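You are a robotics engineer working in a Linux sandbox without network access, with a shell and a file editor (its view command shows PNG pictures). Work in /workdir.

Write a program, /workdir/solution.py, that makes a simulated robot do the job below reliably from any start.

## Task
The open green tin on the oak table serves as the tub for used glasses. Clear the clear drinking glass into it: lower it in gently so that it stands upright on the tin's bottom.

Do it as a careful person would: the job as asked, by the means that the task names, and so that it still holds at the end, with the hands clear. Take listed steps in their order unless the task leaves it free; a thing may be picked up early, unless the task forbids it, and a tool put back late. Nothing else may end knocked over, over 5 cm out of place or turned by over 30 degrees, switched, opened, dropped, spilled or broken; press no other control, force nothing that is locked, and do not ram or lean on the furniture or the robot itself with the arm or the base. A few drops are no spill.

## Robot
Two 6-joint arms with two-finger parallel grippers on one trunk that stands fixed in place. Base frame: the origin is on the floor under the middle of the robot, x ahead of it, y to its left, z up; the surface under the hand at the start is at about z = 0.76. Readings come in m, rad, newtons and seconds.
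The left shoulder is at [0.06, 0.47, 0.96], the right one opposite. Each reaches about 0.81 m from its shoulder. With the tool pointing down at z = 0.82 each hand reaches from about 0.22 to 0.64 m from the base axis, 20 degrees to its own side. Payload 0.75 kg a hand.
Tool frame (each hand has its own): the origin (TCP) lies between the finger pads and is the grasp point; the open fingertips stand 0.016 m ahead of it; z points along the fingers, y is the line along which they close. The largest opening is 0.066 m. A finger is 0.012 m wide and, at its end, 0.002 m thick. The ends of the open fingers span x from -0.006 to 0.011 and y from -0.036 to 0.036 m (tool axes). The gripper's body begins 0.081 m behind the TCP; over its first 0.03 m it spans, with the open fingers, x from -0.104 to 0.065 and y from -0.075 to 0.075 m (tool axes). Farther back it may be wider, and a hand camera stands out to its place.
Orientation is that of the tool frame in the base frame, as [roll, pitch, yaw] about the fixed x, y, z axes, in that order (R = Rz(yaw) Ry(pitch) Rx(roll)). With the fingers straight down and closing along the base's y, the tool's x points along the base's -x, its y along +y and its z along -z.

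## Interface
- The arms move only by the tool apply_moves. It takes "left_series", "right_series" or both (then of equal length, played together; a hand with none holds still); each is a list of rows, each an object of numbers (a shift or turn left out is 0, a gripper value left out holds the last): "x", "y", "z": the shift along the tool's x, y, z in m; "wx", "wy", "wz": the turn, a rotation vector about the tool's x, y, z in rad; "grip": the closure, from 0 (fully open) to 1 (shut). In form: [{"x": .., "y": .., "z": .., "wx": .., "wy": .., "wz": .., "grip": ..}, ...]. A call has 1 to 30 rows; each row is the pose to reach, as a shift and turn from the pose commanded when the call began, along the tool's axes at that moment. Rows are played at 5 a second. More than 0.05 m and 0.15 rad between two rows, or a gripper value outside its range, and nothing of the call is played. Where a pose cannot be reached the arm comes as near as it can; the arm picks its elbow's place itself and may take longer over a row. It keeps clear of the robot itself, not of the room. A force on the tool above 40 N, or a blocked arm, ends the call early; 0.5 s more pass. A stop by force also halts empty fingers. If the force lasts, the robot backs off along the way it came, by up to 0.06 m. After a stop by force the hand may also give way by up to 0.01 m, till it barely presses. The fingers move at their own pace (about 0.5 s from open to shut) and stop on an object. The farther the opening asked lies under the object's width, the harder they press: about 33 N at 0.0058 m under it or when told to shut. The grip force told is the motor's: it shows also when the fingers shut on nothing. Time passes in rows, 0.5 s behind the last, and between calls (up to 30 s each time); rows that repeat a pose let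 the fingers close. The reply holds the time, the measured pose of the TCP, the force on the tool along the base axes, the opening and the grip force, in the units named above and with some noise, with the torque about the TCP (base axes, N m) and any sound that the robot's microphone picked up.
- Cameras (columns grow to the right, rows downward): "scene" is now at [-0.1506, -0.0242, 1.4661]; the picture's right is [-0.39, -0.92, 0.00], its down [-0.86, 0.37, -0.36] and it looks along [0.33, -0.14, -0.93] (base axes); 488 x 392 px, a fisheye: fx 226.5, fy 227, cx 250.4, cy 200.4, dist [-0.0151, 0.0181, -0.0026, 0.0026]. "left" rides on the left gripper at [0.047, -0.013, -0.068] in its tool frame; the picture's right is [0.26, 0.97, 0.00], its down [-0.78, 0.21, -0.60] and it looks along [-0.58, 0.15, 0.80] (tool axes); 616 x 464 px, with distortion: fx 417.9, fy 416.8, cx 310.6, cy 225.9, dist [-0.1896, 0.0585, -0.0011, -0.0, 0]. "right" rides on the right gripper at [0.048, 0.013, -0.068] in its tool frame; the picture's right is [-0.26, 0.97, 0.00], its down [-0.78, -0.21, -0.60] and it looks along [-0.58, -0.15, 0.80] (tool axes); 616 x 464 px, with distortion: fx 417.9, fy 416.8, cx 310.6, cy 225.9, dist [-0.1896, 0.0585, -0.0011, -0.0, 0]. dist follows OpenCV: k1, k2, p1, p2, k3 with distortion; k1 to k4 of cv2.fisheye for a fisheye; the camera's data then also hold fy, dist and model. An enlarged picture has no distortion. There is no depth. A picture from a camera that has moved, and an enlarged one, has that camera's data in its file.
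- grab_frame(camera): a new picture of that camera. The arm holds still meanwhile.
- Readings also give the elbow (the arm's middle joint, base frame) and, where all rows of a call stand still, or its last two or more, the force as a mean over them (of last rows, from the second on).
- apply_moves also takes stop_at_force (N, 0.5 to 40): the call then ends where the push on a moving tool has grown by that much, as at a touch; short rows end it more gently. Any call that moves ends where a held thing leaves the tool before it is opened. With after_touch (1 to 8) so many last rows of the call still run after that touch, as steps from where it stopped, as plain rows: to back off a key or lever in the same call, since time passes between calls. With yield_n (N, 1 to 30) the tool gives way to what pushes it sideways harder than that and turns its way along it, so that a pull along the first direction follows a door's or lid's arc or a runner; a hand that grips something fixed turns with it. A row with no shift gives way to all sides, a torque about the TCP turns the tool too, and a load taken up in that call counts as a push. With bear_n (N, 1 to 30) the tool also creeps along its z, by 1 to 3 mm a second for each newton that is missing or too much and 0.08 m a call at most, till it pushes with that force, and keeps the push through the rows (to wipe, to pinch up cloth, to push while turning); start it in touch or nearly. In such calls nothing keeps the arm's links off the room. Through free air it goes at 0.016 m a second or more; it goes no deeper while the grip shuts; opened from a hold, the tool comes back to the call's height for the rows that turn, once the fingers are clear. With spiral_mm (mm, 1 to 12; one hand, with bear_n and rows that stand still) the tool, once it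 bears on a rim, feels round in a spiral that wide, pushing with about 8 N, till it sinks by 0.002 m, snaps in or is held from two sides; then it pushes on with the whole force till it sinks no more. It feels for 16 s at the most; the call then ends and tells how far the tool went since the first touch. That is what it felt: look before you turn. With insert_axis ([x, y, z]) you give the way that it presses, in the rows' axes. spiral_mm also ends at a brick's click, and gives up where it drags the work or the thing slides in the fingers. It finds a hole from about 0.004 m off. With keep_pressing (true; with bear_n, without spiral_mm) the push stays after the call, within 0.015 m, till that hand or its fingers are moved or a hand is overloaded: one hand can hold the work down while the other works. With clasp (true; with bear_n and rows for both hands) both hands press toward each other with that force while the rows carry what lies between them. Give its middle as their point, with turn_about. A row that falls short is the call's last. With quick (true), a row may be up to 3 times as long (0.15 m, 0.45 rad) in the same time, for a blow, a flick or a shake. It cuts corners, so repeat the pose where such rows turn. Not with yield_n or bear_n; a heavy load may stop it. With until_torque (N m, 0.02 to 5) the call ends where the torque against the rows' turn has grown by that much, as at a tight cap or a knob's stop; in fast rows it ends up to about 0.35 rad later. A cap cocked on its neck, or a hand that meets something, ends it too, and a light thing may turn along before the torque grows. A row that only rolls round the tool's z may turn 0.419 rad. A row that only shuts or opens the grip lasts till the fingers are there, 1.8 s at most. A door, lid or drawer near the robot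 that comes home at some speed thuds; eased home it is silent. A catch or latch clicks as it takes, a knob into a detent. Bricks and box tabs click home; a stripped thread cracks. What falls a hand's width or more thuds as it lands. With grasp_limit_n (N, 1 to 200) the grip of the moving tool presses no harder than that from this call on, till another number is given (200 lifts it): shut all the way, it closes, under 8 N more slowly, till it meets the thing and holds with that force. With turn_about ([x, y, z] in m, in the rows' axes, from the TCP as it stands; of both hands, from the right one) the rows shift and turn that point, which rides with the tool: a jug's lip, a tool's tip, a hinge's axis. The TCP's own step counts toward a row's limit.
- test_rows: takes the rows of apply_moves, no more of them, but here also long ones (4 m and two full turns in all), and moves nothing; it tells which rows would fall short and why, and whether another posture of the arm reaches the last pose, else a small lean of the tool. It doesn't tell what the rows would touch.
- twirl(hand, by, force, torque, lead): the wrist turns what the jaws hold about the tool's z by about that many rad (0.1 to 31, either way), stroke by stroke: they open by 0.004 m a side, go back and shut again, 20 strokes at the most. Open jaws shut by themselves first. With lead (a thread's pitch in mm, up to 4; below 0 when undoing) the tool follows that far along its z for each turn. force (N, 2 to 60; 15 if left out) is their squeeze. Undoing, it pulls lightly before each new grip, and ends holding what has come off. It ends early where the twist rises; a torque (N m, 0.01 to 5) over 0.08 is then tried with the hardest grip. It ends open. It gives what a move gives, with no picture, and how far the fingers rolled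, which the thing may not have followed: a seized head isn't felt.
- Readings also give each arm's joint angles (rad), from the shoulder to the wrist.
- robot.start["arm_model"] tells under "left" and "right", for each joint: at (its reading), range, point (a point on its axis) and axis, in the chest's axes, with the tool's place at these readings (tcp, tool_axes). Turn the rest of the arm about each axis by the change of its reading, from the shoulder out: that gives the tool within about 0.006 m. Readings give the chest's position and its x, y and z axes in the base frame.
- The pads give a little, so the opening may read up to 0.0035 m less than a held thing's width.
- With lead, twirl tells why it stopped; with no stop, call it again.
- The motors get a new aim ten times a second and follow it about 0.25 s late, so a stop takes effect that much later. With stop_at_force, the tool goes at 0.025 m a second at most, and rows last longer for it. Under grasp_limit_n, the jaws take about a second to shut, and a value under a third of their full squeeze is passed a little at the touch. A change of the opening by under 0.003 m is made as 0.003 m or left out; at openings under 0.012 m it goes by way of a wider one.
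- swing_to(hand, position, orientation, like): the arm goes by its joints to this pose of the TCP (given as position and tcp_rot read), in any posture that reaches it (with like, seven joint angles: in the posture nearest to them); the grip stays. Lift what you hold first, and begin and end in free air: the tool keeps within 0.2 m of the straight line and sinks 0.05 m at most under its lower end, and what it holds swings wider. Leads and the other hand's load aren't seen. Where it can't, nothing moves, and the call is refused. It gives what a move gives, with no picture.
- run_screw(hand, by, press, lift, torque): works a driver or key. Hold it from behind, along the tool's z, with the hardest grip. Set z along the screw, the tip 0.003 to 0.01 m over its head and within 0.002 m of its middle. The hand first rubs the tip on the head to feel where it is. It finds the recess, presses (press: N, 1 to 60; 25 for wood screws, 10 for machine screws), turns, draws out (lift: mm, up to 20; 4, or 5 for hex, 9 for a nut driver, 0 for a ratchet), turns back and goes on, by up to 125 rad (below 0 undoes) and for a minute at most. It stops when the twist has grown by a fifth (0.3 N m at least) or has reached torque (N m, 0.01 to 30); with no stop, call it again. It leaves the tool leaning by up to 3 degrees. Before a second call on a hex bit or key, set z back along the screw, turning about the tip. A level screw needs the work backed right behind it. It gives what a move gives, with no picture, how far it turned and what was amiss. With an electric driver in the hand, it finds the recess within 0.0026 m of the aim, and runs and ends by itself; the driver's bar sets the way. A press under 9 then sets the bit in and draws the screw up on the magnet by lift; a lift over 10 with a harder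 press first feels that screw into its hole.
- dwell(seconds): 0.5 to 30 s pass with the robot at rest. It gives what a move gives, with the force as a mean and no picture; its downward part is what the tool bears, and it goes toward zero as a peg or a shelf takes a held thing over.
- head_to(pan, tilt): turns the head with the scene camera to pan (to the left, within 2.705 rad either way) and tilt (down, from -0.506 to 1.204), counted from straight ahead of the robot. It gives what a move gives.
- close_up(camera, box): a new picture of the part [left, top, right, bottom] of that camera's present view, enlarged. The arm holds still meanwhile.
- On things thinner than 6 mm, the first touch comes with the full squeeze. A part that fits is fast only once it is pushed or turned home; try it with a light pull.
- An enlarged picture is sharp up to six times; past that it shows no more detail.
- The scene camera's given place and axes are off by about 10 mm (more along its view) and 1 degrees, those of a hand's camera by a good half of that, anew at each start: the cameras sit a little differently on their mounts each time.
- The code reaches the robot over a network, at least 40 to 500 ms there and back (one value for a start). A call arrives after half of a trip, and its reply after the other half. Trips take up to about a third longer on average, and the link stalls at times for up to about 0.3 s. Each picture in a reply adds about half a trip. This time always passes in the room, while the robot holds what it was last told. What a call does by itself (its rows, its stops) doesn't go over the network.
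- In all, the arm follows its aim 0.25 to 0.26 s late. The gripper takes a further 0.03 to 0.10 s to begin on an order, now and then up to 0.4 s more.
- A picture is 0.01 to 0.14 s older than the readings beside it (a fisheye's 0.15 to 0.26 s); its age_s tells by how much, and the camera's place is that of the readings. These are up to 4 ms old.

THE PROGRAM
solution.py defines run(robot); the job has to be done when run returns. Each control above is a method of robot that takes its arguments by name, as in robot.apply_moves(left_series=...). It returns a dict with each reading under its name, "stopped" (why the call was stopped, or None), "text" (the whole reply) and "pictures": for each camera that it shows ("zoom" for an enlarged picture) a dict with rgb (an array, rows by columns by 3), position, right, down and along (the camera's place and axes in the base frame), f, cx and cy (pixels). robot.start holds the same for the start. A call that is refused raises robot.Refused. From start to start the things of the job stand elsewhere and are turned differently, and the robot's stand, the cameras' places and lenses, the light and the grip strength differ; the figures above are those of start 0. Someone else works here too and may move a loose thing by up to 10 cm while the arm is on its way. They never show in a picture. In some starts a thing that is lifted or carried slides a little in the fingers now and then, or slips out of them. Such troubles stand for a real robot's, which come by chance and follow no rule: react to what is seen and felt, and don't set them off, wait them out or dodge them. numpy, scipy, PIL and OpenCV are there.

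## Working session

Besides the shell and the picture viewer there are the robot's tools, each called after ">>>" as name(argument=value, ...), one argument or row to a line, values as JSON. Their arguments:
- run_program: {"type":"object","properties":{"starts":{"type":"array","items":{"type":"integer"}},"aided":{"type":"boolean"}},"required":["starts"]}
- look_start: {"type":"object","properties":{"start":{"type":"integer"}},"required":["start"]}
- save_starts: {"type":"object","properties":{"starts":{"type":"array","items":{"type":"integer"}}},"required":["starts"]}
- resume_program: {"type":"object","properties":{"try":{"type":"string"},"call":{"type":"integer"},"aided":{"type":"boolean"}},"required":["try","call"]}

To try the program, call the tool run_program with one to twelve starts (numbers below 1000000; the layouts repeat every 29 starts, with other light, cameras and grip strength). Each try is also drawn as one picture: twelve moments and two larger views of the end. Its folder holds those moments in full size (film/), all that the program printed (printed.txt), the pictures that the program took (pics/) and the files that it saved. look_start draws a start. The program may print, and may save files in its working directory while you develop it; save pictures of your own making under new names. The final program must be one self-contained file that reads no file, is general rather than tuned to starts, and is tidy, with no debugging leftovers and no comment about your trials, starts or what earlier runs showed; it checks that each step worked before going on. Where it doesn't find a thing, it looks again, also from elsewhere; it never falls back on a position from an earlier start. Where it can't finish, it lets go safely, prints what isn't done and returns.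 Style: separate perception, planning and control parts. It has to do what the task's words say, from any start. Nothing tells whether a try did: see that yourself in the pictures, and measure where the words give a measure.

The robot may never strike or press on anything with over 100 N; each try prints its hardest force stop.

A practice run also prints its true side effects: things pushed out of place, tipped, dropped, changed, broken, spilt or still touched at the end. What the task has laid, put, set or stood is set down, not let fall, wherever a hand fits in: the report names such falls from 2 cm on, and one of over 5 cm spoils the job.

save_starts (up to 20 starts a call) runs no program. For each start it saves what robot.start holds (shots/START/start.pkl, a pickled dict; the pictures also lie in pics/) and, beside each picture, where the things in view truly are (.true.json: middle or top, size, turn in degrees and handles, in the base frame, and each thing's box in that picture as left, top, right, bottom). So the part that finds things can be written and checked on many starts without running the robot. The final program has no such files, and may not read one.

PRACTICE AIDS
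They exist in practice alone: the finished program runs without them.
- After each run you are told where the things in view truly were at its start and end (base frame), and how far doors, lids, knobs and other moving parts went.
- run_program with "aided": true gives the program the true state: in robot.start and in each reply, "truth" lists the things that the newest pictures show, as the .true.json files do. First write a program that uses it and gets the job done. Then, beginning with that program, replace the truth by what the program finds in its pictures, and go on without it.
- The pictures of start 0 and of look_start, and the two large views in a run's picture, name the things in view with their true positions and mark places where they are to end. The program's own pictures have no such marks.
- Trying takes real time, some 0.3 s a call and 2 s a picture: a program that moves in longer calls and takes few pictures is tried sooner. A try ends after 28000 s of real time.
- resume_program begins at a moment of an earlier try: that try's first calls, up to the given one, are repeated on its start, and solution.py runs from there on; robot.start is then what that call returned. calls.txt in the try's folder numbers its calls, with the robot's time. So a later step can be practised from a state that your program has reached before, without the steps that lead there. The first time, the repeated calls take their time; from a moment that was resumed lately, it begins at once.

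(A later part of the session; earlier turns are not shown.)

```bash
cd /workdir; cat src/c_planning.py src/d_control.py
```

```text
# ------------------------------------------------------------------ planning

# A nearly straight arm is too weak to raise the glass, and reads its joints' friction as a large force.
EASY_STRETCH = 0.555        # shoulder to wrist, up to which the arm is free of that
PICK_STRETCH = 0.575        # at most, where the glass is taken
FULL_STRETCH = 0.585        # at most, at other times
SPARE_LEAN = np.radians(8.0)    # how far hand and glass may be tilted to gain reach
LEANS = np.radians(np.arange(0.0, 57.6, 2.5))
NEAR_LOOK_LEAN = np.radians(33.0)   # beyond it, the hand's camera sees the rim too much edge-on
WALL_ROLL = np.radians(5.0)     # the wall's taper, and the droop of the hanging glass
TIN_LIFT = TIN_HEIGHT + 0.04    # how high the glass is carried over the tin's rim
TABLE_LIFT = 0.04               # and over bare table


@dataclass
class Pose:
    position: np.ndarray
    rotation: np.ndarray

    def shifted(self, by):
        return Pose(self.position + by, self.rotation)

    def turned(self, rotation_vector, about):
        turn = Rotation.from_rotvec(rotation_vector).as_matrix()
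        return Pose(about + turn @ (self.position - about), turn @ self.rotation)

    def skewed(self, skew):
        return Pose(self.position, self.rotation @ skew)

    @property
    def wrist(self):
        return self.position - HAND_LENGTH * self.rotation[:, 2]


def tool_rotation(heading, lean, roll=0.0):
    """Fingers down, their tips leaning toward the heading, closing across it."""
    ahead = bearing(heading)
    z = np.sin(lean) * ahead - np.cos(lean) * UP
    y = np.cross(UP, ahead)
    return Rotation.from_rotvec(roll * ahead).as_matrix() @ np.column_stack([np.cross(y, z), y, z])


def heading_to(hand, point):
    offset = point - SHOULDERS[hand]
    return np.arctan2(offset[1], offset[0])


def nearest_shoulder(points):
    """The horizontal distance to it."""
    return np.min([apart(points, shoulder) for shoulder in SHOULDERS.values()], axis=0)


def stretch(hand, pose):
    return np.linalg.norm(pose.wrist - SHOULDERS[hand])


def stretch_cost(distance, limit, spare):
    """Slight near the limit, clear within the spare reach beyond it, and steep past that."""
    beyond = distance - limit
    return (0.3 * np.clip(1.0 + beyond / 0.03, 0.0, 1.0) ** 2 + 40.0 * np.clip(beyond, 0.0, spare)
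            + 200.0 * np.maximum(beyond - spare, 0.0))


def wrist_bend(hand, pose):
    """The sine of the angle by which the tool points below the forearm; the wrist flips at 0."""
    span = pose.wrist - SHOULDERS[hand]
    length = np.linalg.norm(span)
    cosine = (FOREARM ** 2 + length ** 2 - UPPER_ARM ** 2) / (2 * FOREARM * length)
    slope = np.arcsin(span[2] / length) - np.arccos(np.clip(cosine, -1.0, 1.0))
    return pose.rotation[:, 2] @ (np.sin(slope) * unit(level(span)) - np.cos(slope) * UP)


def within_reach(hand, pose, limit, skew, pivot_depth):
    """The pose, leant back about a point below it and then drawn toward the shoulder, as the arm needs."""
    axis = unit(np.cross(pose.position - SHOULDERS[hand], UP))
    for lean in np.linspace(0.0, SPARE_LEAN, 33):
        leant = pose.turned(lean * axis, pose.position - pivot_depth * UP)
        span = leant.skewed(skew).wrist - SHOULDERS[hand]
        if np.linalg.norm(span) <= limit:
            return leant
    excess = np.linalg.norm(level(span)) - np.sqrt(max(limit ** 2 - span[2] ** 2, 0.01))
    return leant.shifted(-excess * unit(level(span)))


def path(start, goal, speed):
    """The poses of an eased move, five a second."""
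    shift = goal.position - start.position
    turn = Rotation.from_matrix(goal.rotation @ start.rotation.T).as_rotvec()
    count = int(np.clip(np.ceil(1.5 * max(np.linalg.norm(shift) / (0.2 * speed),
                                          np.linalg.norm(turn) / 0.12)), 1, 30))
    times = np.arange(1, count + 1) / count
    return [start.turned(share * turn, start.position).shifted(share * shift)
            for share in times ** 2 * (3 - 2 * times)]


def rest_pose(hand, inward):
    """Drawn in and raised, with the arm turned toward the robot's middle by that angle."""
    heading = -inward * np.sign(SHOULDERS[hand][1])
    return Pose(SHOULDERS[hand] + 0.22 * bearing(heading) + 0.14 * UP, tool_rotation(heading, 0.0))


def looking_pose(hand, point, distance, least_lean):
    """A pose from which the hand's camera sees the point between the fingertips."""
    camera = np.array([0.047, -0.013 * np.sign(SHOULDERS[hand][1]), -0.068])
    target = camera + distance * unit(np.array([PAD_X, 0.0, TIP_Z]) - camera)
    for lean in np.linspace(least_lean, np.radians(40.0), 9):
        rotation = tool_rotation(heading_to(hand, point), lean)
        pose = Pose(point - rotation @ target, rotation)
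        if stretch(hand, pose) < PICK_STRETCH - 0.015:
            break
    return pose


@dataclass
class Hold:
    """A pinch of the glass's wall, on its left (side 1) or right (-1) as seen along the heading.

    Leaning the hand in the plane of the wall adds reach, but the finger then meets the rim
    sooner, so the pinch is shallower.
    """
    hand: str
    lean: float
    side: int
    skew: np.ndarray        # the hand's read orientation, in its true axes

    def by_lean(self, degrees, values):
        return np.interp(np.degrees(self.lean), degrees, values)

    @property
    def depth(self):
        return self.by_lean([0, 20, 30, 40, 50, 60], [0.036, 0.028, 0.018, 0.011, 0.005, 0.001])

    @property
    def tin_setback(self):
        """How far short of the tin's middle the glass goes, to keep the camera off the tin's rim."""
        return self.by_lean([20, 45], [0.0, 0.025])

    def outward(self, heading):
        """From the glass's middle toward the pinch."""
        return self.side * np.cross(UP, bearing(heading))

    def pose(self, rim, heading):
        """The tool's pose when it pinches the glass whose rim has its middle at 'rim'."""
        rotation = tool_rotation(heading, self.lean, -self.side * WALL_ROLL)
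        pinch = (rim + self.by_lean([0, 50], [0.0365, 0.0345]) * self.outward(heading)
                 + self.by_lean([20, 50], [0.001, 0.003]) * bearing(heading) - self.depth * UP)
        return Pose(pinch - PAD_X * rotation[:, 0], rotation)

    def pose_in_tin(self, tin, heading):
        place = tin - self.tin_setback * bearing(heading) - 0.005 * self.outward(heading)
        return self.pose(at_height(place, RIM_Z + TIN_FLOOR), heading)

    def approach(self, heading):
        """From the pinch to where the fingertips stand clear above the rim."""
        rise = self.depth + TIP_Z * np.cos(self.lean) + 0.022
        return rise * UP - self.by_lean([0, 50], [0.014, 0.03]) * bearing(heading)

    def near_look(self, rim, heading):
        """Just above the glass, and upright enough to see into it."""
        hold = replace(self, lean=min(self.lean, NEAR_LOOK_LEAN))
        return hold.pose(rim, heading).shifted(hold.approach(heading) - 0.02 * hold.outward(heading))

    def strain(self, distance, placing):
        """The cost of a stretch of the arm; in placing, the spare lean may add to its reach."""
        if placing:
            spare = (HAND_LENGTH * np.cos(self.lean) + GLASS_HEIGHT) * SPARE_LEAN
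            return stretch_cost(distance, FULL_STRETCH - 0.005, spare)
        return stretch_cost(distance, PICK_STRETCH, 0.0)

    def reach_cost(self, places, placing, lift=0.0, setback=0.0):
        """The strain of holding the glass over these places, at the best heading."""
        shoulder = SHOULDERS[self.hand]
        wrist = self.pose(np.array([-setback, 0.0, RIM_Z + lift]), 0.0).skewed(self.skew).wrist
        across = np.maximum(apart(places, shoulder) - np.linalg.norm(level(wrist)), 0.0)
        return self.strain(np.hypot(across, wrist[2] - shoulder[2]), placing)

    def placing_cost(self, places, into_tin):
        if into_tin:
            return self.reach_cost(places, True, TIN_LIFT, self.tin_setback)
        return self.reach_cost(places, True, 0.015)

    @property
    def effort(self):
        return 1.0 + (self.lean / np.radians(35.0)) ** 3

    def refined(self, skew, rim, target, into_tin):
        """The hold with the lean that suits what its own hand has seen."""
        holds = [replace(self, lean=lean, skew=skew) for lean in LEANS]
        return min(holds, key=lambda hold: hold.effort + 2.0 * hold.reach_cost(rim, False)
                   + hold.placing_cost(target, into_tin))

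    def crowding(self, pose, place, tin):
        """The cost of the low parts of the open hand coming near the tin's wall or the robot's stand."""
        parts = [[PAD_X, self.side * (FULL_OPENING / 2 + 0.01), 0.0], [PAD_X, -self.side * FULL_OPENING / 2, 0.0]]
        if self.lean > np.radians(33.0) and not in_tin(place, tin):
            parts.append([0.058, 0.0, -0.072])
        parts = pose.position + np.array(parts) @ pose.rotation.T
        to_tin = (apart(parts, tin) - TIN_RADIUS) * (-1.0 if in_tin(place, tin) else 1.0)
        return 60.0 * (max(0.025 - to_tin.min(), 0.0) + max(STAND_FRONT - parts[:, 0].min(), 0.0))

    def best_heading(self, place, tin, placing):
        """The cost and heading that suit the arm best for taking or setting down the glass at a place."""
        options = []
        for turn in np.radians(np.arange(-90.0, 90.1, 3.0)):
            heading = heading_to(self.hand, place) + turn
            if placing and in_tin(place, tin):
                pose, cost = self.pose_in_tin(tin, heading).shifted(TIN_LIFT * UP), 0.0
            else:
                pose = self.pose(at_height(place, RIM_Z), heading)
                cost = self.crowding(pose, place, tin)
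            cost += self.strain(stretch(self.hand, pose.skewed(self.skew)), placing)
            options.append((cost + 0.1 * turn ** 2 + 10.0 * max(0.3 - wrist_bend(self.hand, pose), 0.0), heading))
        return min(options)


@dataclass
class Leg:
    """One carry of the glass: into the tin, or to a spot on the table for another hold."""
    hold: Hold
    spot: np.ndarray        # None for the tin
    last_hand: str          # the hand that will reach into the tin
    feasible: bool


def in_tin(place, tin):
    return apart(place, tin) < TIN_RADIUS


def relay_spots(table, glass, tin):
    """Free spots on the table that the glass can reach at a low height, and a cost for tight ones."""
    spots, room = table.points.reshape(-1, 3), table.clearance.ravel()
    free = (room > 0.038) & (spots[:, 0] > STAND_FRONT + 0.07) & (not in_tin(glass, tin))
    spots, room = spots[free], room[free]
    for share in np.linspace(0.2, 1.0, 9):
        on_way = glass + share * level(spots - glass)
        clear = (table.at(on_way) > 0.036) & (apart(on_way, tin) > TIN_RADIUS + GLASS_RADIUS + 0.03)
        clear |= (apart(on_way, glass) < 0.04) & (share < 1.0)
        spots, room = spots[clear], room[clear]
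    return spots, 0.6 * (np.maximum(0.11 - room, 0.0) / 0.06) ** 2 + 0.3 * apart(spots, glass)


def plan_leg(glass, tin, table, failed):
    """The first leg of the easiest way into the tin; 'failed' counts fruitless tries by hand and side."""
    holds = [Hold(hand, lean, 1, np.eye(3)) for hand in SHOULDERS for lean in LEANS]
    effort = np.array([hold.effort + 0.3 * (failed[hold.hand, 1] + failed[hold.hand, -1]) for hold in holds])
    picking = effort + [hold.reach_cost(glass, False) for hold in holds]
    placing = np.array([hold.placing_cost(tin, True) for hold in holds])
    direct = picking + placing
    cost, hold, spot, last = direct.min(), holds[direct.argmin()], None, holds[direct.argmin()]

    spots, tightness = relay_spots(table, glass, tin)
    if len(spots):
        first = picking[:, None] + [hold.placing_cost(spots, False) for hold in holds]
        second = (effort + placing)[:, None] + [hold.reach_cost(spots, False) for hold in holds]
        total = first.min(axis=0) + second.min(axis=0) + tightness
        best = total.argmin()
        if total[best] < cost:
            cost, spot = total[best], spots[best]
            hold, last = holds[first[:, best].argmin()], holds[second[:, best].argmin()]

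    def side_cost(side):
        """A glass swings toward the pinch if it comes loose, so the side away from the table's edge is better."""
        option = replace(hold, side=side)
        taking, heading = option.best_heading(glass, tin, False)
        leaving, _ = option.best_heading(tin if spot is None else spot, tin, True)
        return taking + leaving - 0.2 * option.outward(heading) @ unit(level(glass)) + failed[hold.hand, side]

    return Leg(replace(hold, side=min((1, -1), key=side_cost)), spot, last.hand, cost < 24.0)


# ------------------------------------------------------------------- control

class Setback(Exception):
    """A step did not work out; the job goes on from a fresh look."""


class Link:
    """The robot's calls, and its newest readings."""

    def __init__(self, robot):
        self.robot = robot
        self.readings = robot.start

    def call(self, name, **arguments):
        try:
            reply = getattr(self.robot, name)(**arguments)
        except self.robot.Refused as refusal:
            raise Setback(f"{name} was refused: {refusal}") from refusal
        if "time_s" in reply:
            self.readings = reply
        return reply

    def picture(self, camera):
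        return self.call("grab_frame", camera=camera)["pictures"][camera]


class Arm:
    """One arm. Its joints are soft, so every move is reckoned from the measured pose."""

    TOUCH = 4.0             # N beyond the friction, at which a lowered glass stands
    OBSTACLE = 11.0         # N, more than the friction ever reads

    def __init__(self, link, hand):
        self.link, self.hand = link, hand
        self.skew = np.eye(3)               # the read orientation, in the true tool axes
        self.camera_offset = np.zeros(3)
        self.fingers_seen = 0.35            # how clearly they showed for that offset

    def reading(self, name):
        return self.link.readings[f"{self.hand}_{name}"]

    @property
    def pose(self):
        return Pose(np.array(self.reading("position")),
                    Rotation.from_euler("xyz", self.reading("tcp_rot")).as_matrix())

    @property
    def true_pose(self):
        return self.pose.skewed(self.skew.T)

    @property
    def pinching(self):
        return 0.001 < self.reading("finger_gap") < 0.016 and self.reading("grip_force") > 5.0

    @property
    def bearing_down(self):
        """The force with which the arm presses down, taken across its length, where friction shows least."""
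        span = self.pose.wrist - SHOULDERS[self.hand]
        across = unit(np.cross(np.cross(span, UP), span))
        return across @ self.reading("contact_force")

    def reachable(self, pose, limit=FULL_STRETCH):
        return within_reach(self.hand, pose, limit, self.skew, GLASS_HEIGHT * self.pinching)

    def eased(self, goal):
        """The goal, moved out a little if a nearly straight arm has to lift without turning its elbow.
< truncated lines 337-422 >
....position, z), now.rotation), 0.12, 0.015)

    def lower_to_touch(self, goal):
        """Lower the glass in shrinking steps till something bears it; returns the height left to the goal."""
        friction = [3.0]
        for _ in range(60):
            before = self.pose.position[2]
            left = before - goal.position[2]
            limit = np.interp(left, [0.01, 0.025], [np.median(friction) + self.TOUCH, self.OBSTACLE])
            if left < -0.02 or self.bearing_down > limit:
                break
            drop = float(np.clip(0.22 * left, 0.003, 0.016))
            self.step(self.reachable(Pose(at_height(goal.position, before - drop), goal.rotation)), 0.04)
            if before - self.pose.position[2] > 0.7 * drop and self.bearing_down > 0.0:
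                friction.append(self.bearing_down)
        return self.pose.position[2] - goal.position[2]

    def view(self):
        """A picture from the hand's camera, whose place is calibrated on the open fingers."""
        picture = self.link.picture(self.hand)
        if self.reading("finger_gap") > FULL_OPENING - 0.001:
            offset, clarity = camera_offset(View(picture), self.pose)
            if clarity > self.fingers_seen:
                self.camera_offset, self.fingers_seen = offset, clarity
        return View(picture, self.pose.rotation @ self.camera_offset)

    def locate(self, circles, z):
        """The middle of the first circle that lies level at about that height, else None.

        The circle also tells how the hand truly leans.
        """
        for circle in filter(None, circles):
            centre, misread = straighten(circle, self.pose)
            if abs(centre[2] - z) < 0.025 and circle.normal[2] > np.cos(np.radians(12.0)):
                self.skew = self.pose.rotation.T @ misread @ self.pose.rotation
                return centre
        return None


class Head:
    """The scene camera; shift brings what it sees in line with what the hands see."""

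    def __init__(self, link):
        self.link = link
        self.shift = np.zeros(3)
        self.picture = link.readings["pictures"]["scene"]

    def turn(self, pan, tilt):
        self.link.call("head_to", pan=float(pan), tilt=float(tilt))
        self.picture = self.link.picture("scene")

    def face(self, point):
        sight = point - self.picture["position"]
        self.turn(np.arctan2(sight[1], sight[0]), np.arctan2(-sight[2], np.linalg.norm(level(sight))))

    def close_up(self, point, half):
        """An enlarged view of the surroundings of a point, or None if that is out of sight."""
        wide = View(self.picture, self.shift)
        size = np.array(wide.rgb.shape[1::-1])
        middle = wide.project(point)
        if np.any(middle < 20) or np.any(middle > size - 20):
            return None
        reach = np.clip(half * wide.pixels_per_metre(point), 38, 120)
        box = np.r_[np.maximum(middle - reach, 0), np.minimum(middle + reach, size - 1)]
        reply = self.link.call("close_up", camera="scene", box=[int(edge) for edge in box])
        return View(reply["pictures"]["zoom"], self.shift)

    def tin_near(self, place, set_height=False):
        """The middle of the tin's rim; with set_height, its known height corrects the camera's."""
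        view = self.close_up(place, 0.22)
        for candidate in tin_candidates(view, place, 0.14, 0.007) if view else []:
            rim = fit_tin(view, candidate, 0.015)
            if rim and abs(rim.centre[2] - place[2]) < 0.06:
                if set_height:
                    self.shift[2] += place[2] - rim.centre[2]
                    return at_height(rim.centre, place[2])
                return view.onto(rim.centre, place[2])
        return None

    def find_tin(self, pans):
        for pan in pans:
            self.turn(pan, 0.8)
            middle = np.array([0.3, 0.0, TABLE_Z + TIN_HEIGHT])
            for candidate in tin_candidates(View(self.picture, self.shift), middle, 1.1, 0.016):
                self.face(candidate)
                tin = self.tin_near(candidate, set_height=True)
                if tin is not None:
                    return tin
        return None

    def glass_near(self, place, half):
        view = self.close_up(place, half + 0.06)
        for rim in find_rims(view, place, half + 0.04, 0.015) if view else []:
            if rim.support > 0.62 and -0.025 < rim.centre[2] - RIM_Z < 0.055:
                return view.onto(rim.centre, RIM_Z)
        return None

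    def find_glass(self, tin, likely):
        """Search where it is likely to be, then all within the arms' reach, outward from the tin."""
        tiles = level_grid(at_height(tin, RIM_Z) + [0.0, 0.15, 0.0], 1.5, 0.3).reshape(-1, 3)
        tiles = tiles[(nearest_shoulder(tiles) < 0.95) & (tiles[:, 0] > 0.0)]
        tiles = sorted(tiles, key=lambda tile: apart(tile, tin))
        for tile in ([] if likely is None else [at_height(likely, RIM_Z)]) + tiles:
            glass = self.glass_near(tile, 0.18)
            if glass is not None and nearest_shoulder(glass) < 0.8:
                return glass
        return None


class Job:
    ROUNDS = 10
    TRAVEL_Z = 0.99

    def __init__(self, robot):
        link = Link(robot)
        self.arms = {hand: Arm(link, hand) for hand in SHOULDERS}
        self.head = Head(link)
        self.tin = self.glass = None
        self.aligned_to = None      # the hand by which the scene camera was last aligned
        self.pickup = None          # the pose in which the held glass was taken, and the way out of it
        self.last_try = None        # the last hold, and where the glass stood for it
        self.failed = Counter()     # fruitless tries, by hand and side
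        self.lowered = False        # whether the last try set the glass down in the tin

    def do(self):
        """Work in rounds, each from a fresh look. Returns what is not done, or None."""
        trouble = "the glass is still outside the tin"
        for rounds_left in range(self.ROUNDS, -1, -1):
            try:
                self.survey()
                if in_tin(self.glass, self.tin) and (self.lowered or not rounds_left):
                    return None if self.lowered else "the glass fell into the tin"
                if rounds_left:
                    self.carry_once()
            except Setback as setback:
                trouble = str(setback)
                print(f"Setback: {trouble}.")
                self.let_go()
        return trouble

    def rest(self, inward=0.0):
        for hand, arm in self.arms.items():
            goal = rest_pose(hand, inward)
            if np.linalg.norm(arm.pose.position - goal.position) > 0.04:
                arm.rise_to(self.TRAVEL_Z)
                arm.move(goal, 0.24, 0.03)
            if arm.reading("finger_gap") < FULL_OPENING - 0.002:
                arm.set_opening(FULL_OPENING)

    def survey(self):
        """Find tin and glass with the scene camera, moving head and arms where they are hidden."""
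        for inward, pans in ((0.0, (0.0,)), (1.3, (0.0, 0.8, -0.8)), (-0.5, (0.0, 0.8, -0.8))):
            self.rest(inward)
            tin = None if self.tin is None else self.head.tin_near(self.tin)
            if tin is None:
                tin, self.aligned_to = self.head.find_tin(pans), None
            self.tin = tin
            glass = None if tin is None else self.head.find_glass(tin, self.glass)
            if glass is not None:
                self.glass = glass
                return
        raise Setback("the tin is not to be seen" if self.tin is None else "no upright glass is to be seen")

    def plan(self):
        middle = at_height((self.glass + self.tin) / 2, TABLE_Z)
        view = self.head.close_up(middle, 0.38) or View(self.head.picture, self.head.shift)
        for tolerance in (1.0, 1.6, 2.5):
            leg = plan_leg(self.glass, self.tin, map_table(view, middle, self.glass, tolerance), self.failed)
            if leg.feasible:
                break
        return leg

    def carry_once(self):
        if self.last_try and apart(self.last_try[1], self.glass) < 0.03:
            self.failed[self.last_try[0].hand, self.last_try[0].side] += 1
        self.last_try, self.lowered = None, False
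        leg = self.plan()
        if self.aligned_to != leg.last_hand:
            self.align_head(self.arms[leg.last_hand])
            self.survey()
            leg = self.plan()
        if not leg.feasible:
            raise Setback("the glass or the tin is out of the arms' reach")
        self.last_try = leg.hold, self.glass
        hold, rim = self.pick(leg)
        if leg.spot is None:
            self.put_in_tin(hold, rim)
        else:
            self.put_on_table(hold, rim, leg.spot)

    def align_head(self, arm):
        """See the tin with a hand and with the scene camera at once, and remove the difference."""
        arm.move(looking_pose(arm.hand, self.tin, 0.34, np.radians(20.0)), 0.24, 0.02)
        view = arm.view()
        rims = (fit_tin(view, place, 0.08) for place in tin_candidates(view, self.tin, 0.16, 0.007))
        by_hand = arm.locate(rims, self.tin[2])
        by_head = self.head.tin_near(self.tin)
        if by_hand is None or by_head is None or apart(by_hand, by_head) > 0.09:
            raise Setback("the hand and the scene camera do not see the tin alike")
        self.head.shift += level(by_hand - by_head)
        self.tin, self.aligned_to = by_head + level(by_hand - by_head), arm.hand

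    def see_rim(self, arm, expected, half):
        rim = arm.locate(find_rims(arm.view(), expected, half, 0.08), RIM_Z)
        if rim is None or apart(rim, expected) > 0.045:
            raise Setback("the glass is no longer where it was seen")
        return rim + 0.001 * UP

    def pick(self, leg):
        """Pinch the glass; returns the hold taken and where the rim was."""
        arm = self.arms[leg.hold.hand]

        def suit(rim):
            target = self.tin if leg.spot is None else rim + leg.spot - self.glass
            hold = leg.hold.refined(arm.skew, rim, target, leg.spot is None)
            return hold, hold.best_heading(rim, self.tin, False)[1]

        arm.move(looking_pose(arm.hand, self.glass, 0.23, max(leg.hold.lean - 0.4, 0.0)), 0.24, 0.02)
        rim = self.see_rim(arm, self.glass, 0.12)
        hold, heading = suit(rim)
        for _ in range(3):
            arm.move(hold.near_look(rim, heading), 0.12, 0.005)
            before, rim = rim, self.see_rim(arm, rim, 0.06)
            hold, heading = suit(rim)
            if np.linalg.norm(rim - before) < 0.01:
                break
        pinch, way_in = hold.pose(rim, heading), hold.approach(heading)
        if hold.lean > NEAR_LOOK_LEAN:      # the hand dips while the elbow bends
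            arm.step(arm.reachable(pinch.shifted(way_in + 0.03 * UP)), 0.08)
        arm.move(pinch.shifted(way_in), 0.08, 0.006)
        arm.move(pinch.shifted(0.4 * way_in), 0.06, 0.004)
        arm.move(pinch, 0.04, 0.0025)
        arm.set_opening(0.03, 0.016, 0.0)
        if not arm.pinching:
            raise Setback("the fingers missed the glass's wall")
        self.pickup = arm.reachable(pinch), way_in
        return hold, rim

    def lift(self, arm, height):
        """Raise the glass off its place and on to that height above it."""
        pinch = self.pickup[0]
        arm.draw_in()
        arm.hoist(pinch.position[2] + TABLE_LIFT)
        if height > TABLE_LIFT:
            raised = Pose(at_height(arm.pose.position, pinch.position[2] + height), pinch.rotation)
            arm.move(arm.reachable(raised, EASY_STRETCH + 0.005), 0.08, 0.008)

    def put_on_table(self, hold, rim, spot):
        """Carry the glass toward the spot, as far as the arm reaches, and set it down."""
        arm, way = self.arms[hold.hand], level(spot - self.glass)
        for share in np.linspace(1.0, 0.0, 41):
            heading = hold.best_heading(rim + share * way, self.tin, True)[1]
            goal = hold.pose(rim + share * way, heading)
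            if apart(arm.reachable(goal).position, goal.position) < GLASS_HEIGHT * SPARE_LEAN + 0.002:
                break
        self.lift(arm, TABLE_LIFT)
        arm.move(goal.shifted(TABLE_LIFT * UP), 0.1, 0.006)
        self.set_down(arm, goal, hold.approach(heading))
        self.glass = self.glass + share * way

    def put_in_tin(self, hold, rim):
        arm = self.arms[hold.hand]
        misread_height = rim[2] - RIM_Z - TIN_FLOOR * in_tin(self.glass, self.tin)
        self.lift(arm, TIN_LIFT)
        seen = self.head.tin_near(self.tin)
        for _ in range(3):
            if seen is None:
                break
            self.tin = seen
            heading = hold.best_heading(self.tin, self.tin, True)[1]
            goal = hold.pose_in_tin(self.tin, heading).shifted(misread_height * UP)
            above = arm.reachable(goal.shifted((TIN_LIFT - TIN_FLOOR) * UP))
            if apart(above.position, goal.position) + hold.tin_setback > 0.04:
                raise Setback("the tin is out of this hold's reach")
            arm.move(above, 0.12, 0.006)
            seen = self.head.tin_near(self.tin)
            if seen is not None and apart(seen, self.tin) < 0.015:
                self.set_down(arm, goal, hold.approach(heading))
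                self.glass = self.tin
                return
        raise Setback("the tin is not to be seen where it was")

    def set_down(self, arm, goal, way_out):
        """Lower the glass till it stands, open, and draw the fingers out of it."""
        if not -0.02 < arm.lower_to_touch(goal) < 0.05:
            raise Setback("the glass did not come to stand at the height expected")
        self.pickup, self.lowered = None, in_tin(goal.position, self.tin)
        arm.set_opening(0.014, 0.042, shift=0.005 * UP)
        arm.move(arm.true_pose.shifted(way_out + 0.01 * UP), 0.06, 0.012)

    def let_go(self):
        """Stand a glass that is still held back where it was taken, and free the fingers."""
        for arm in self.arms.values():
            if arm.pinching and self.pickup:
                pinch, way_out = self.pickup
                with suppress(Setback):
                    if apart(arm.pose.position, pinch.position) > 0.04:
                        high = pinch.shifted(TIN_LIFT * UP)
                        arm.rise_to(high.position[2])
                        arm.move(high, 0.1, 0.008)
                with suppress(Setback):
                    below = at_height(arm.pose.position, pinch.position[2])
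                    self.set_down(arm, Pose(below, pinch.rotation), way_out)
            if not arm.pinching and arm.reading("finger_gap") < 0.03:
                with suppress(Setback):
                    arm.set_opening(0.042)


def run(robot):
    undone = Job(robot).do()
    if undone:
        print(f"Not done: the glass was not lowered to stand in the tin ({undone}).")
    else:
        print("Done: the glass stands upright in the tin.")
```

```bash
cd /workdir; sed -n 55,160p src/d_control.py; cat src/z_debug.py; cat build.sh
```

```text
    @property
    def bearing_down(self):
        """The force with which the arm presses down, taken across its length, where friction shows least."""
        span = self.pose.wrist - SHOULDERS[self.hand]
        across = unit(np.cross(np.cross(span, UP), span))
        return across @ self.reading("contact_force")

    def reachable(self, pose, limit=FULL_STRETCH):
        return within_reach(self.hand, pose, limit, self.skew, GLASS_HEIGHT * self.pinching)

    def eased(self, goal):
        """The goal, moved out a little if a nearly straight arm has to lift without turning its elbow.

        The friction of a straightening elbow offsets that of the rising shoulder in the force reading.
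        """
        now, then = self.pose, goal.skewed(self.skew)
        growth = stretch(self.hand, then) - stretch(self.hand, now)
        lifting = then.wrist[2] - now.wrist[2] > (-0.01 if self.bearing_down < -6.0 else 0.008)
        if lifting and stretch(self.hand, now) > EASY_STRETCH and -0.015 < growth < 0.003:
            return goal.shifted((0.003 - growth) * unit(then.wrist - SHOULDERS[self.hand]))
        return goal

    def play(self, rows):
        """Returns why the rows were stopped, if they were."""
        laden = self.pinching and "grip" not in rows[-1]
        stopped = self.link.call("apply_moves", **{f"{self.hand}_series": rows})["stopped"]
        if laden and not self.pinching:
            raise Setback("the glass slipped out of the fingers")
        return stopped

    def set_opening(self, *openings, shift=np.zeros(3)):
        row = dict(zip("xyz", map(float, self.pose.rotation.T @ shift)))
        self.play([{**row, "grip": 1.0 - opening / FULL_OPENING} for opening in openings])

    def missing(self, pose):
        """The shift and turn from the measured pose to another, in the tool's axes."""
        now = self.pose
        turn = Rotation.from_matrix(now.rotation.T @ pose.rotation).as_rotvec()
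        return now.rotation.T @ (pose.position - now.position), turn

    def follow(self, poses):
        """Play the poses, reckoned from the measured one; returns why they were stopped, if they were."""
        names = ("x", "y", "z", "wx", "wy", "wz")
        return self.play([dict(zip(names, map(float, np.concatenate(self.missing(pose))))) for pose in poses])

    def step(self, goal, speed):
        """One move, without regard to where the arm ends up."""
        return self.follow(path(self.pose, goal.skewed(self.skew), speed))

    @property
    def slack(self):
        """How far the command has to rise before the shoulder follows."""
        return np.interp(self.bearing_down, [-11.0, 3.0], [0.0, 0.036])

    def draw_in(self):
        """Take the standing glass's weight, and slide it to where the arm can raise it.

        The slide is one brisk row, since a slowly bending elbow would trip the force stop.
        """
        for _ in range(4):
            now = self.pose
            excess = stretch(self.hand, now) - (EASY_STRETCH - 0.005)
            if excess < 0.003:
                return
            taut = now.shifted(self.slack * UP)
            inward = unit(level(SHOULDERS[self.hand] - now.wrist))
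            self.follow([taut, taut.shifted(min(excess + 0.008, 0.045) * inward + 0.004 * UP)])

    def hoist(self, z):
        """Straight up, with no other correction, which keeps the joints' friction balanced."""
        for _ in range(5):
            now = self.pose
            if now.position[2] > z - 0.012:
                return
            rise = z - now.position[2] + self.slack
            self.follow([now.shifted(up * UP) for up in np.linspace(0.0, rise, int(rise / 0.012) + 2)[1:]])
        raise Setback(f"the {self.hand} arm does not rise")

    def move(self, goal, speed, tolerance):
        """Move, and make up for what the joints lag, till the tool is at the goal or as near as it reaches."""
        goal = self.reachable(goal)
        for _ in range(6):
            aim = self.eased(goal)
            stopped = self.step(aim, speed)
            shift, turn = self.missing(aim.skewed(self.skew))
            if np.linalg.norm(shift) < tolerance and np.linalg.norm(turn) < 0.015 + 3.0 * tolerance:
                return
            if stopped and stretch(self.hand, self.pose) < EASY_STRETCH:
                raise Setback(f"the {self.hand} arm was stopped: {stopped}")
            if self.bearing_down > self.OBSTACLE and goal.position[2] < self.pose.position[2]:
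                break
        if np.linalg.norm(shift) > tolerance + 0.006:
            raise Setback(f"the {self.hand} arm does not get to its goal")

    def rise_to(self, z):
        if self.pose.position[2] < z - 0.015:
            now = self.true_pose
            self.move(Pose(at_height(now.position, z), now.rotation), 0.12, 0.015)

    def lower_to_touch(self, goal):
        """Lower the glass in shrinking steps till something bears it; returns the height left to the goal."""
        friction = [3.0]
        for _ in range(60):
            before = self.pose.position[2]
            left = before - goal.position[2]
            limit = np.interp(left, [0.01, 0.025], [np.median(friction) + self.TOUCH, self.OBSTACLE])


# ======== development logging (not part of the solution) ========
import pickle as _pk, builtins as _b, traceback as _tb
np.set_printoptions(precision=3,suppress=True,linewidth=200)
_f=open('out.txt','w'); _g=open('moves.txt','w'); _LOG=[]; _T={}; _J={}
def print(*a): _f.write(' '.join(map(str,a))+'\n'); _f.flush()
_call=Link.call
def _logged(self,name,**k):
    r=_call(self,name,**k)
    tr={t['name']:t for t in r.get('truth',[])}
    if r.get('pictures'):
        _T.update(tr); _J['seen']='tumbler' in tr
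        _LOG.append(dict(name=name,args=k,pics={c:{a:b for a,b in p.items() if a!='rgb'} for c,p in r['pictures'].items()},truth=tr,st={a:b for a,b in self.readings.items() if a not in('pictures','truth','text')},tag=_J.get('tag'),shift=_J['job'].head.shift.copy()))
    if r.get('stopped'): print('  STOPPED',name,r['stopped'][:150])
    for l in r['text'].split('\n'):
        if not l.startswith(('left_','right_','chest','head pan','time_s','taken','left joints','right joints','stops so','stopped in')) and 'times;' not in l: print('  NOTE',l[:200])
    if 'time_s' in r:
        for h in SHOULDERS:
            _J['fmax']=max(_J.get('fmax',0),np.linalg.norm(r[h+'_contact_force']))
            if h+'_series' in k:
                a=_J['job'].arms[h]; p=a.pose; rad=unit(level(p.wrist-SHOULDERS[h])); F=np.array(r[h+'_contact_force']); row=k[h+'_series'][-1]
                d=p.rotation@np.array([row.get(c,0) for c in 'xyz'])
                _g.write(f"{r['time_s']} {h} {_J.get('tag')} str {stretch(h,p):.3f} cmd r {d@rad*1000:.0f} z {d[2]*1000:.0f} pos {_mm(p.position)} Fr {F@rad:.1f} Fz {F[2]:.1f} |F| {np.linalg.norm(F):.1f} Fb {a.bearing_down:.1f} gap {r[h+'_finger_gap']} gf {r[h+'_grip_force']} {'STOP' if r['stopped'] else ''}\n"); _g.flush()
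    return r
Link.call=_logged
def _true(n,dz): return np.array(_T[n]['centre'])+dz*UP if n in _T else np.full(3,np.nan)
def _mm(v): return None if v is None else np.round(np.asarray(v)*1000).astype(int) if np.all(np.isfinite(v)) else '?'
def _rep(arm,tag):
    if _J['aided']: arm.link.picture(arm.hand)
    g=_T.get('tumbler',{}); p=arm.true_pose
    print(f" {tag} t{arm.link.readings['time_s']} gap {arm.reading('finger_gap')} F {arm.bearing_down:.1f} tcp",_mm(p.position),'str %.3f'%stretch(arm.hand,arm.pose),*(('| glass',_mm(g['centre']),'tilt',g['tilt'],'foot',g['foot_top_z'][0],'intool',_mm(p.rotation.T@(np.array(g['centre'])-p.position))) if g else ()))
def _wrap(cls,name,before=None,after=None):
    f=getattr(cls,name)
    def g(self,*a,**k):
        _J['tag']=name
        if before: before(self,*a)
        r=f(self,*a,**k)
        if after: after(self,r,*a)
        return r
    setattr(cls,name,g)
_wrap(Job,'survey',after=lambda s,r:print('survey t',s.head.link.readings['time_s'],'glass',_mm(s.glass),'err',_mm(s.glass-_true('tumbler',.046)),'tin',_mm(s.tin),'err',_mm(s.tin-_true('games tin',.043)),'tilt',_T.get('tumbler',{}).get('tilt')))
_wrap(Job,'plan',after=lambda s,r:print('plan',r.hold.hand,round(np.degrees(r.hold.lean),1),r.hold.side,_mm(r.spot),r.last_hand))
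_wrap(Job,'align_head',after=lambda s,r,a:print('align shift',_mm(s.head.shift),'tin err',_mm(s.tin-_true('games tin',.043))))
_wrap(Arm,'locate',after=lambda s,r,c,z:print('  locate',_mm(r),'err',None if r is None else _mm(r-(_true('tumbler',.046) if z==RIM_Z else _true('games tin',.043))),'skew',np.degrees(Rotation.from_matrix(s.skew).as_rotvec()).round(1),'off',_mm(s.camera_offset),round(float(s.fingers_seen),2)))
_wrap(Head,'tin_near',after=lambda s,r,p:print('  tin_near err',None if r is None else _mm(r-_true('games tin',.043))) if r is None or _J['job'].pickup else None)
_wrap(Arm,'set_opening',before=lambda s,*a:_rep(s,'preclose') if a[-1]==0 else None,after=lambda s,r,*a:_rep(s,'closed') if a[-1]==0 else None)
_wrap(Job,'lift',after=lambda s,r,a,z:_rep(a,'lifted'))
_wrap(Job,'pick',after=lambda s,r,p:print('  hold lean %.1f'%np.degrees(r[0].lean)))
_wrap(Arm,'lower_to_touch',before=lambda s,g:_rep(s,'over'),after=lambda s,r,g:_rep(s,'touch left %.4f'%r))
_wrap(Job,'set_down',after=lambda s,r,a,g,w:_rep(a,'released'))
_wrap(Job,'let_go',before=lambda s:(s.head.link.picture('scene'),print('  truth',_T.get('tumbler'))) if _J['aided'] else None)
_init=Job.__init__
def _i(self,robot): _J['job']=self; _init(self,robot)
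Job.__init__=_i
_run=run
def run(robot):
    _J['aided']='truth' in robot.start
    try: _run(robot)
    except Exception: print(_tb.format_exc()); raise
    finally:
        print('fmax %.0f'%_J.get('fmax',0),'END',_T.get('tumbler',{}).get('centre'),_T.get('tumbler',{}).get('tilt'),_T.get('games tin',{}).get('centre'))
        _pk.dump(_LOG,open('log.pkl','wb'))
#!/bin/bash
cat src/a_head.py src/b_perception.py src/c_planning.py src/d_control.py > solution.py
cp solution.py sol.py
[ "$1" = dev ] && cat src/z_debug.py >> solution.py
python3 -m py_compile solution.py && echo built
```

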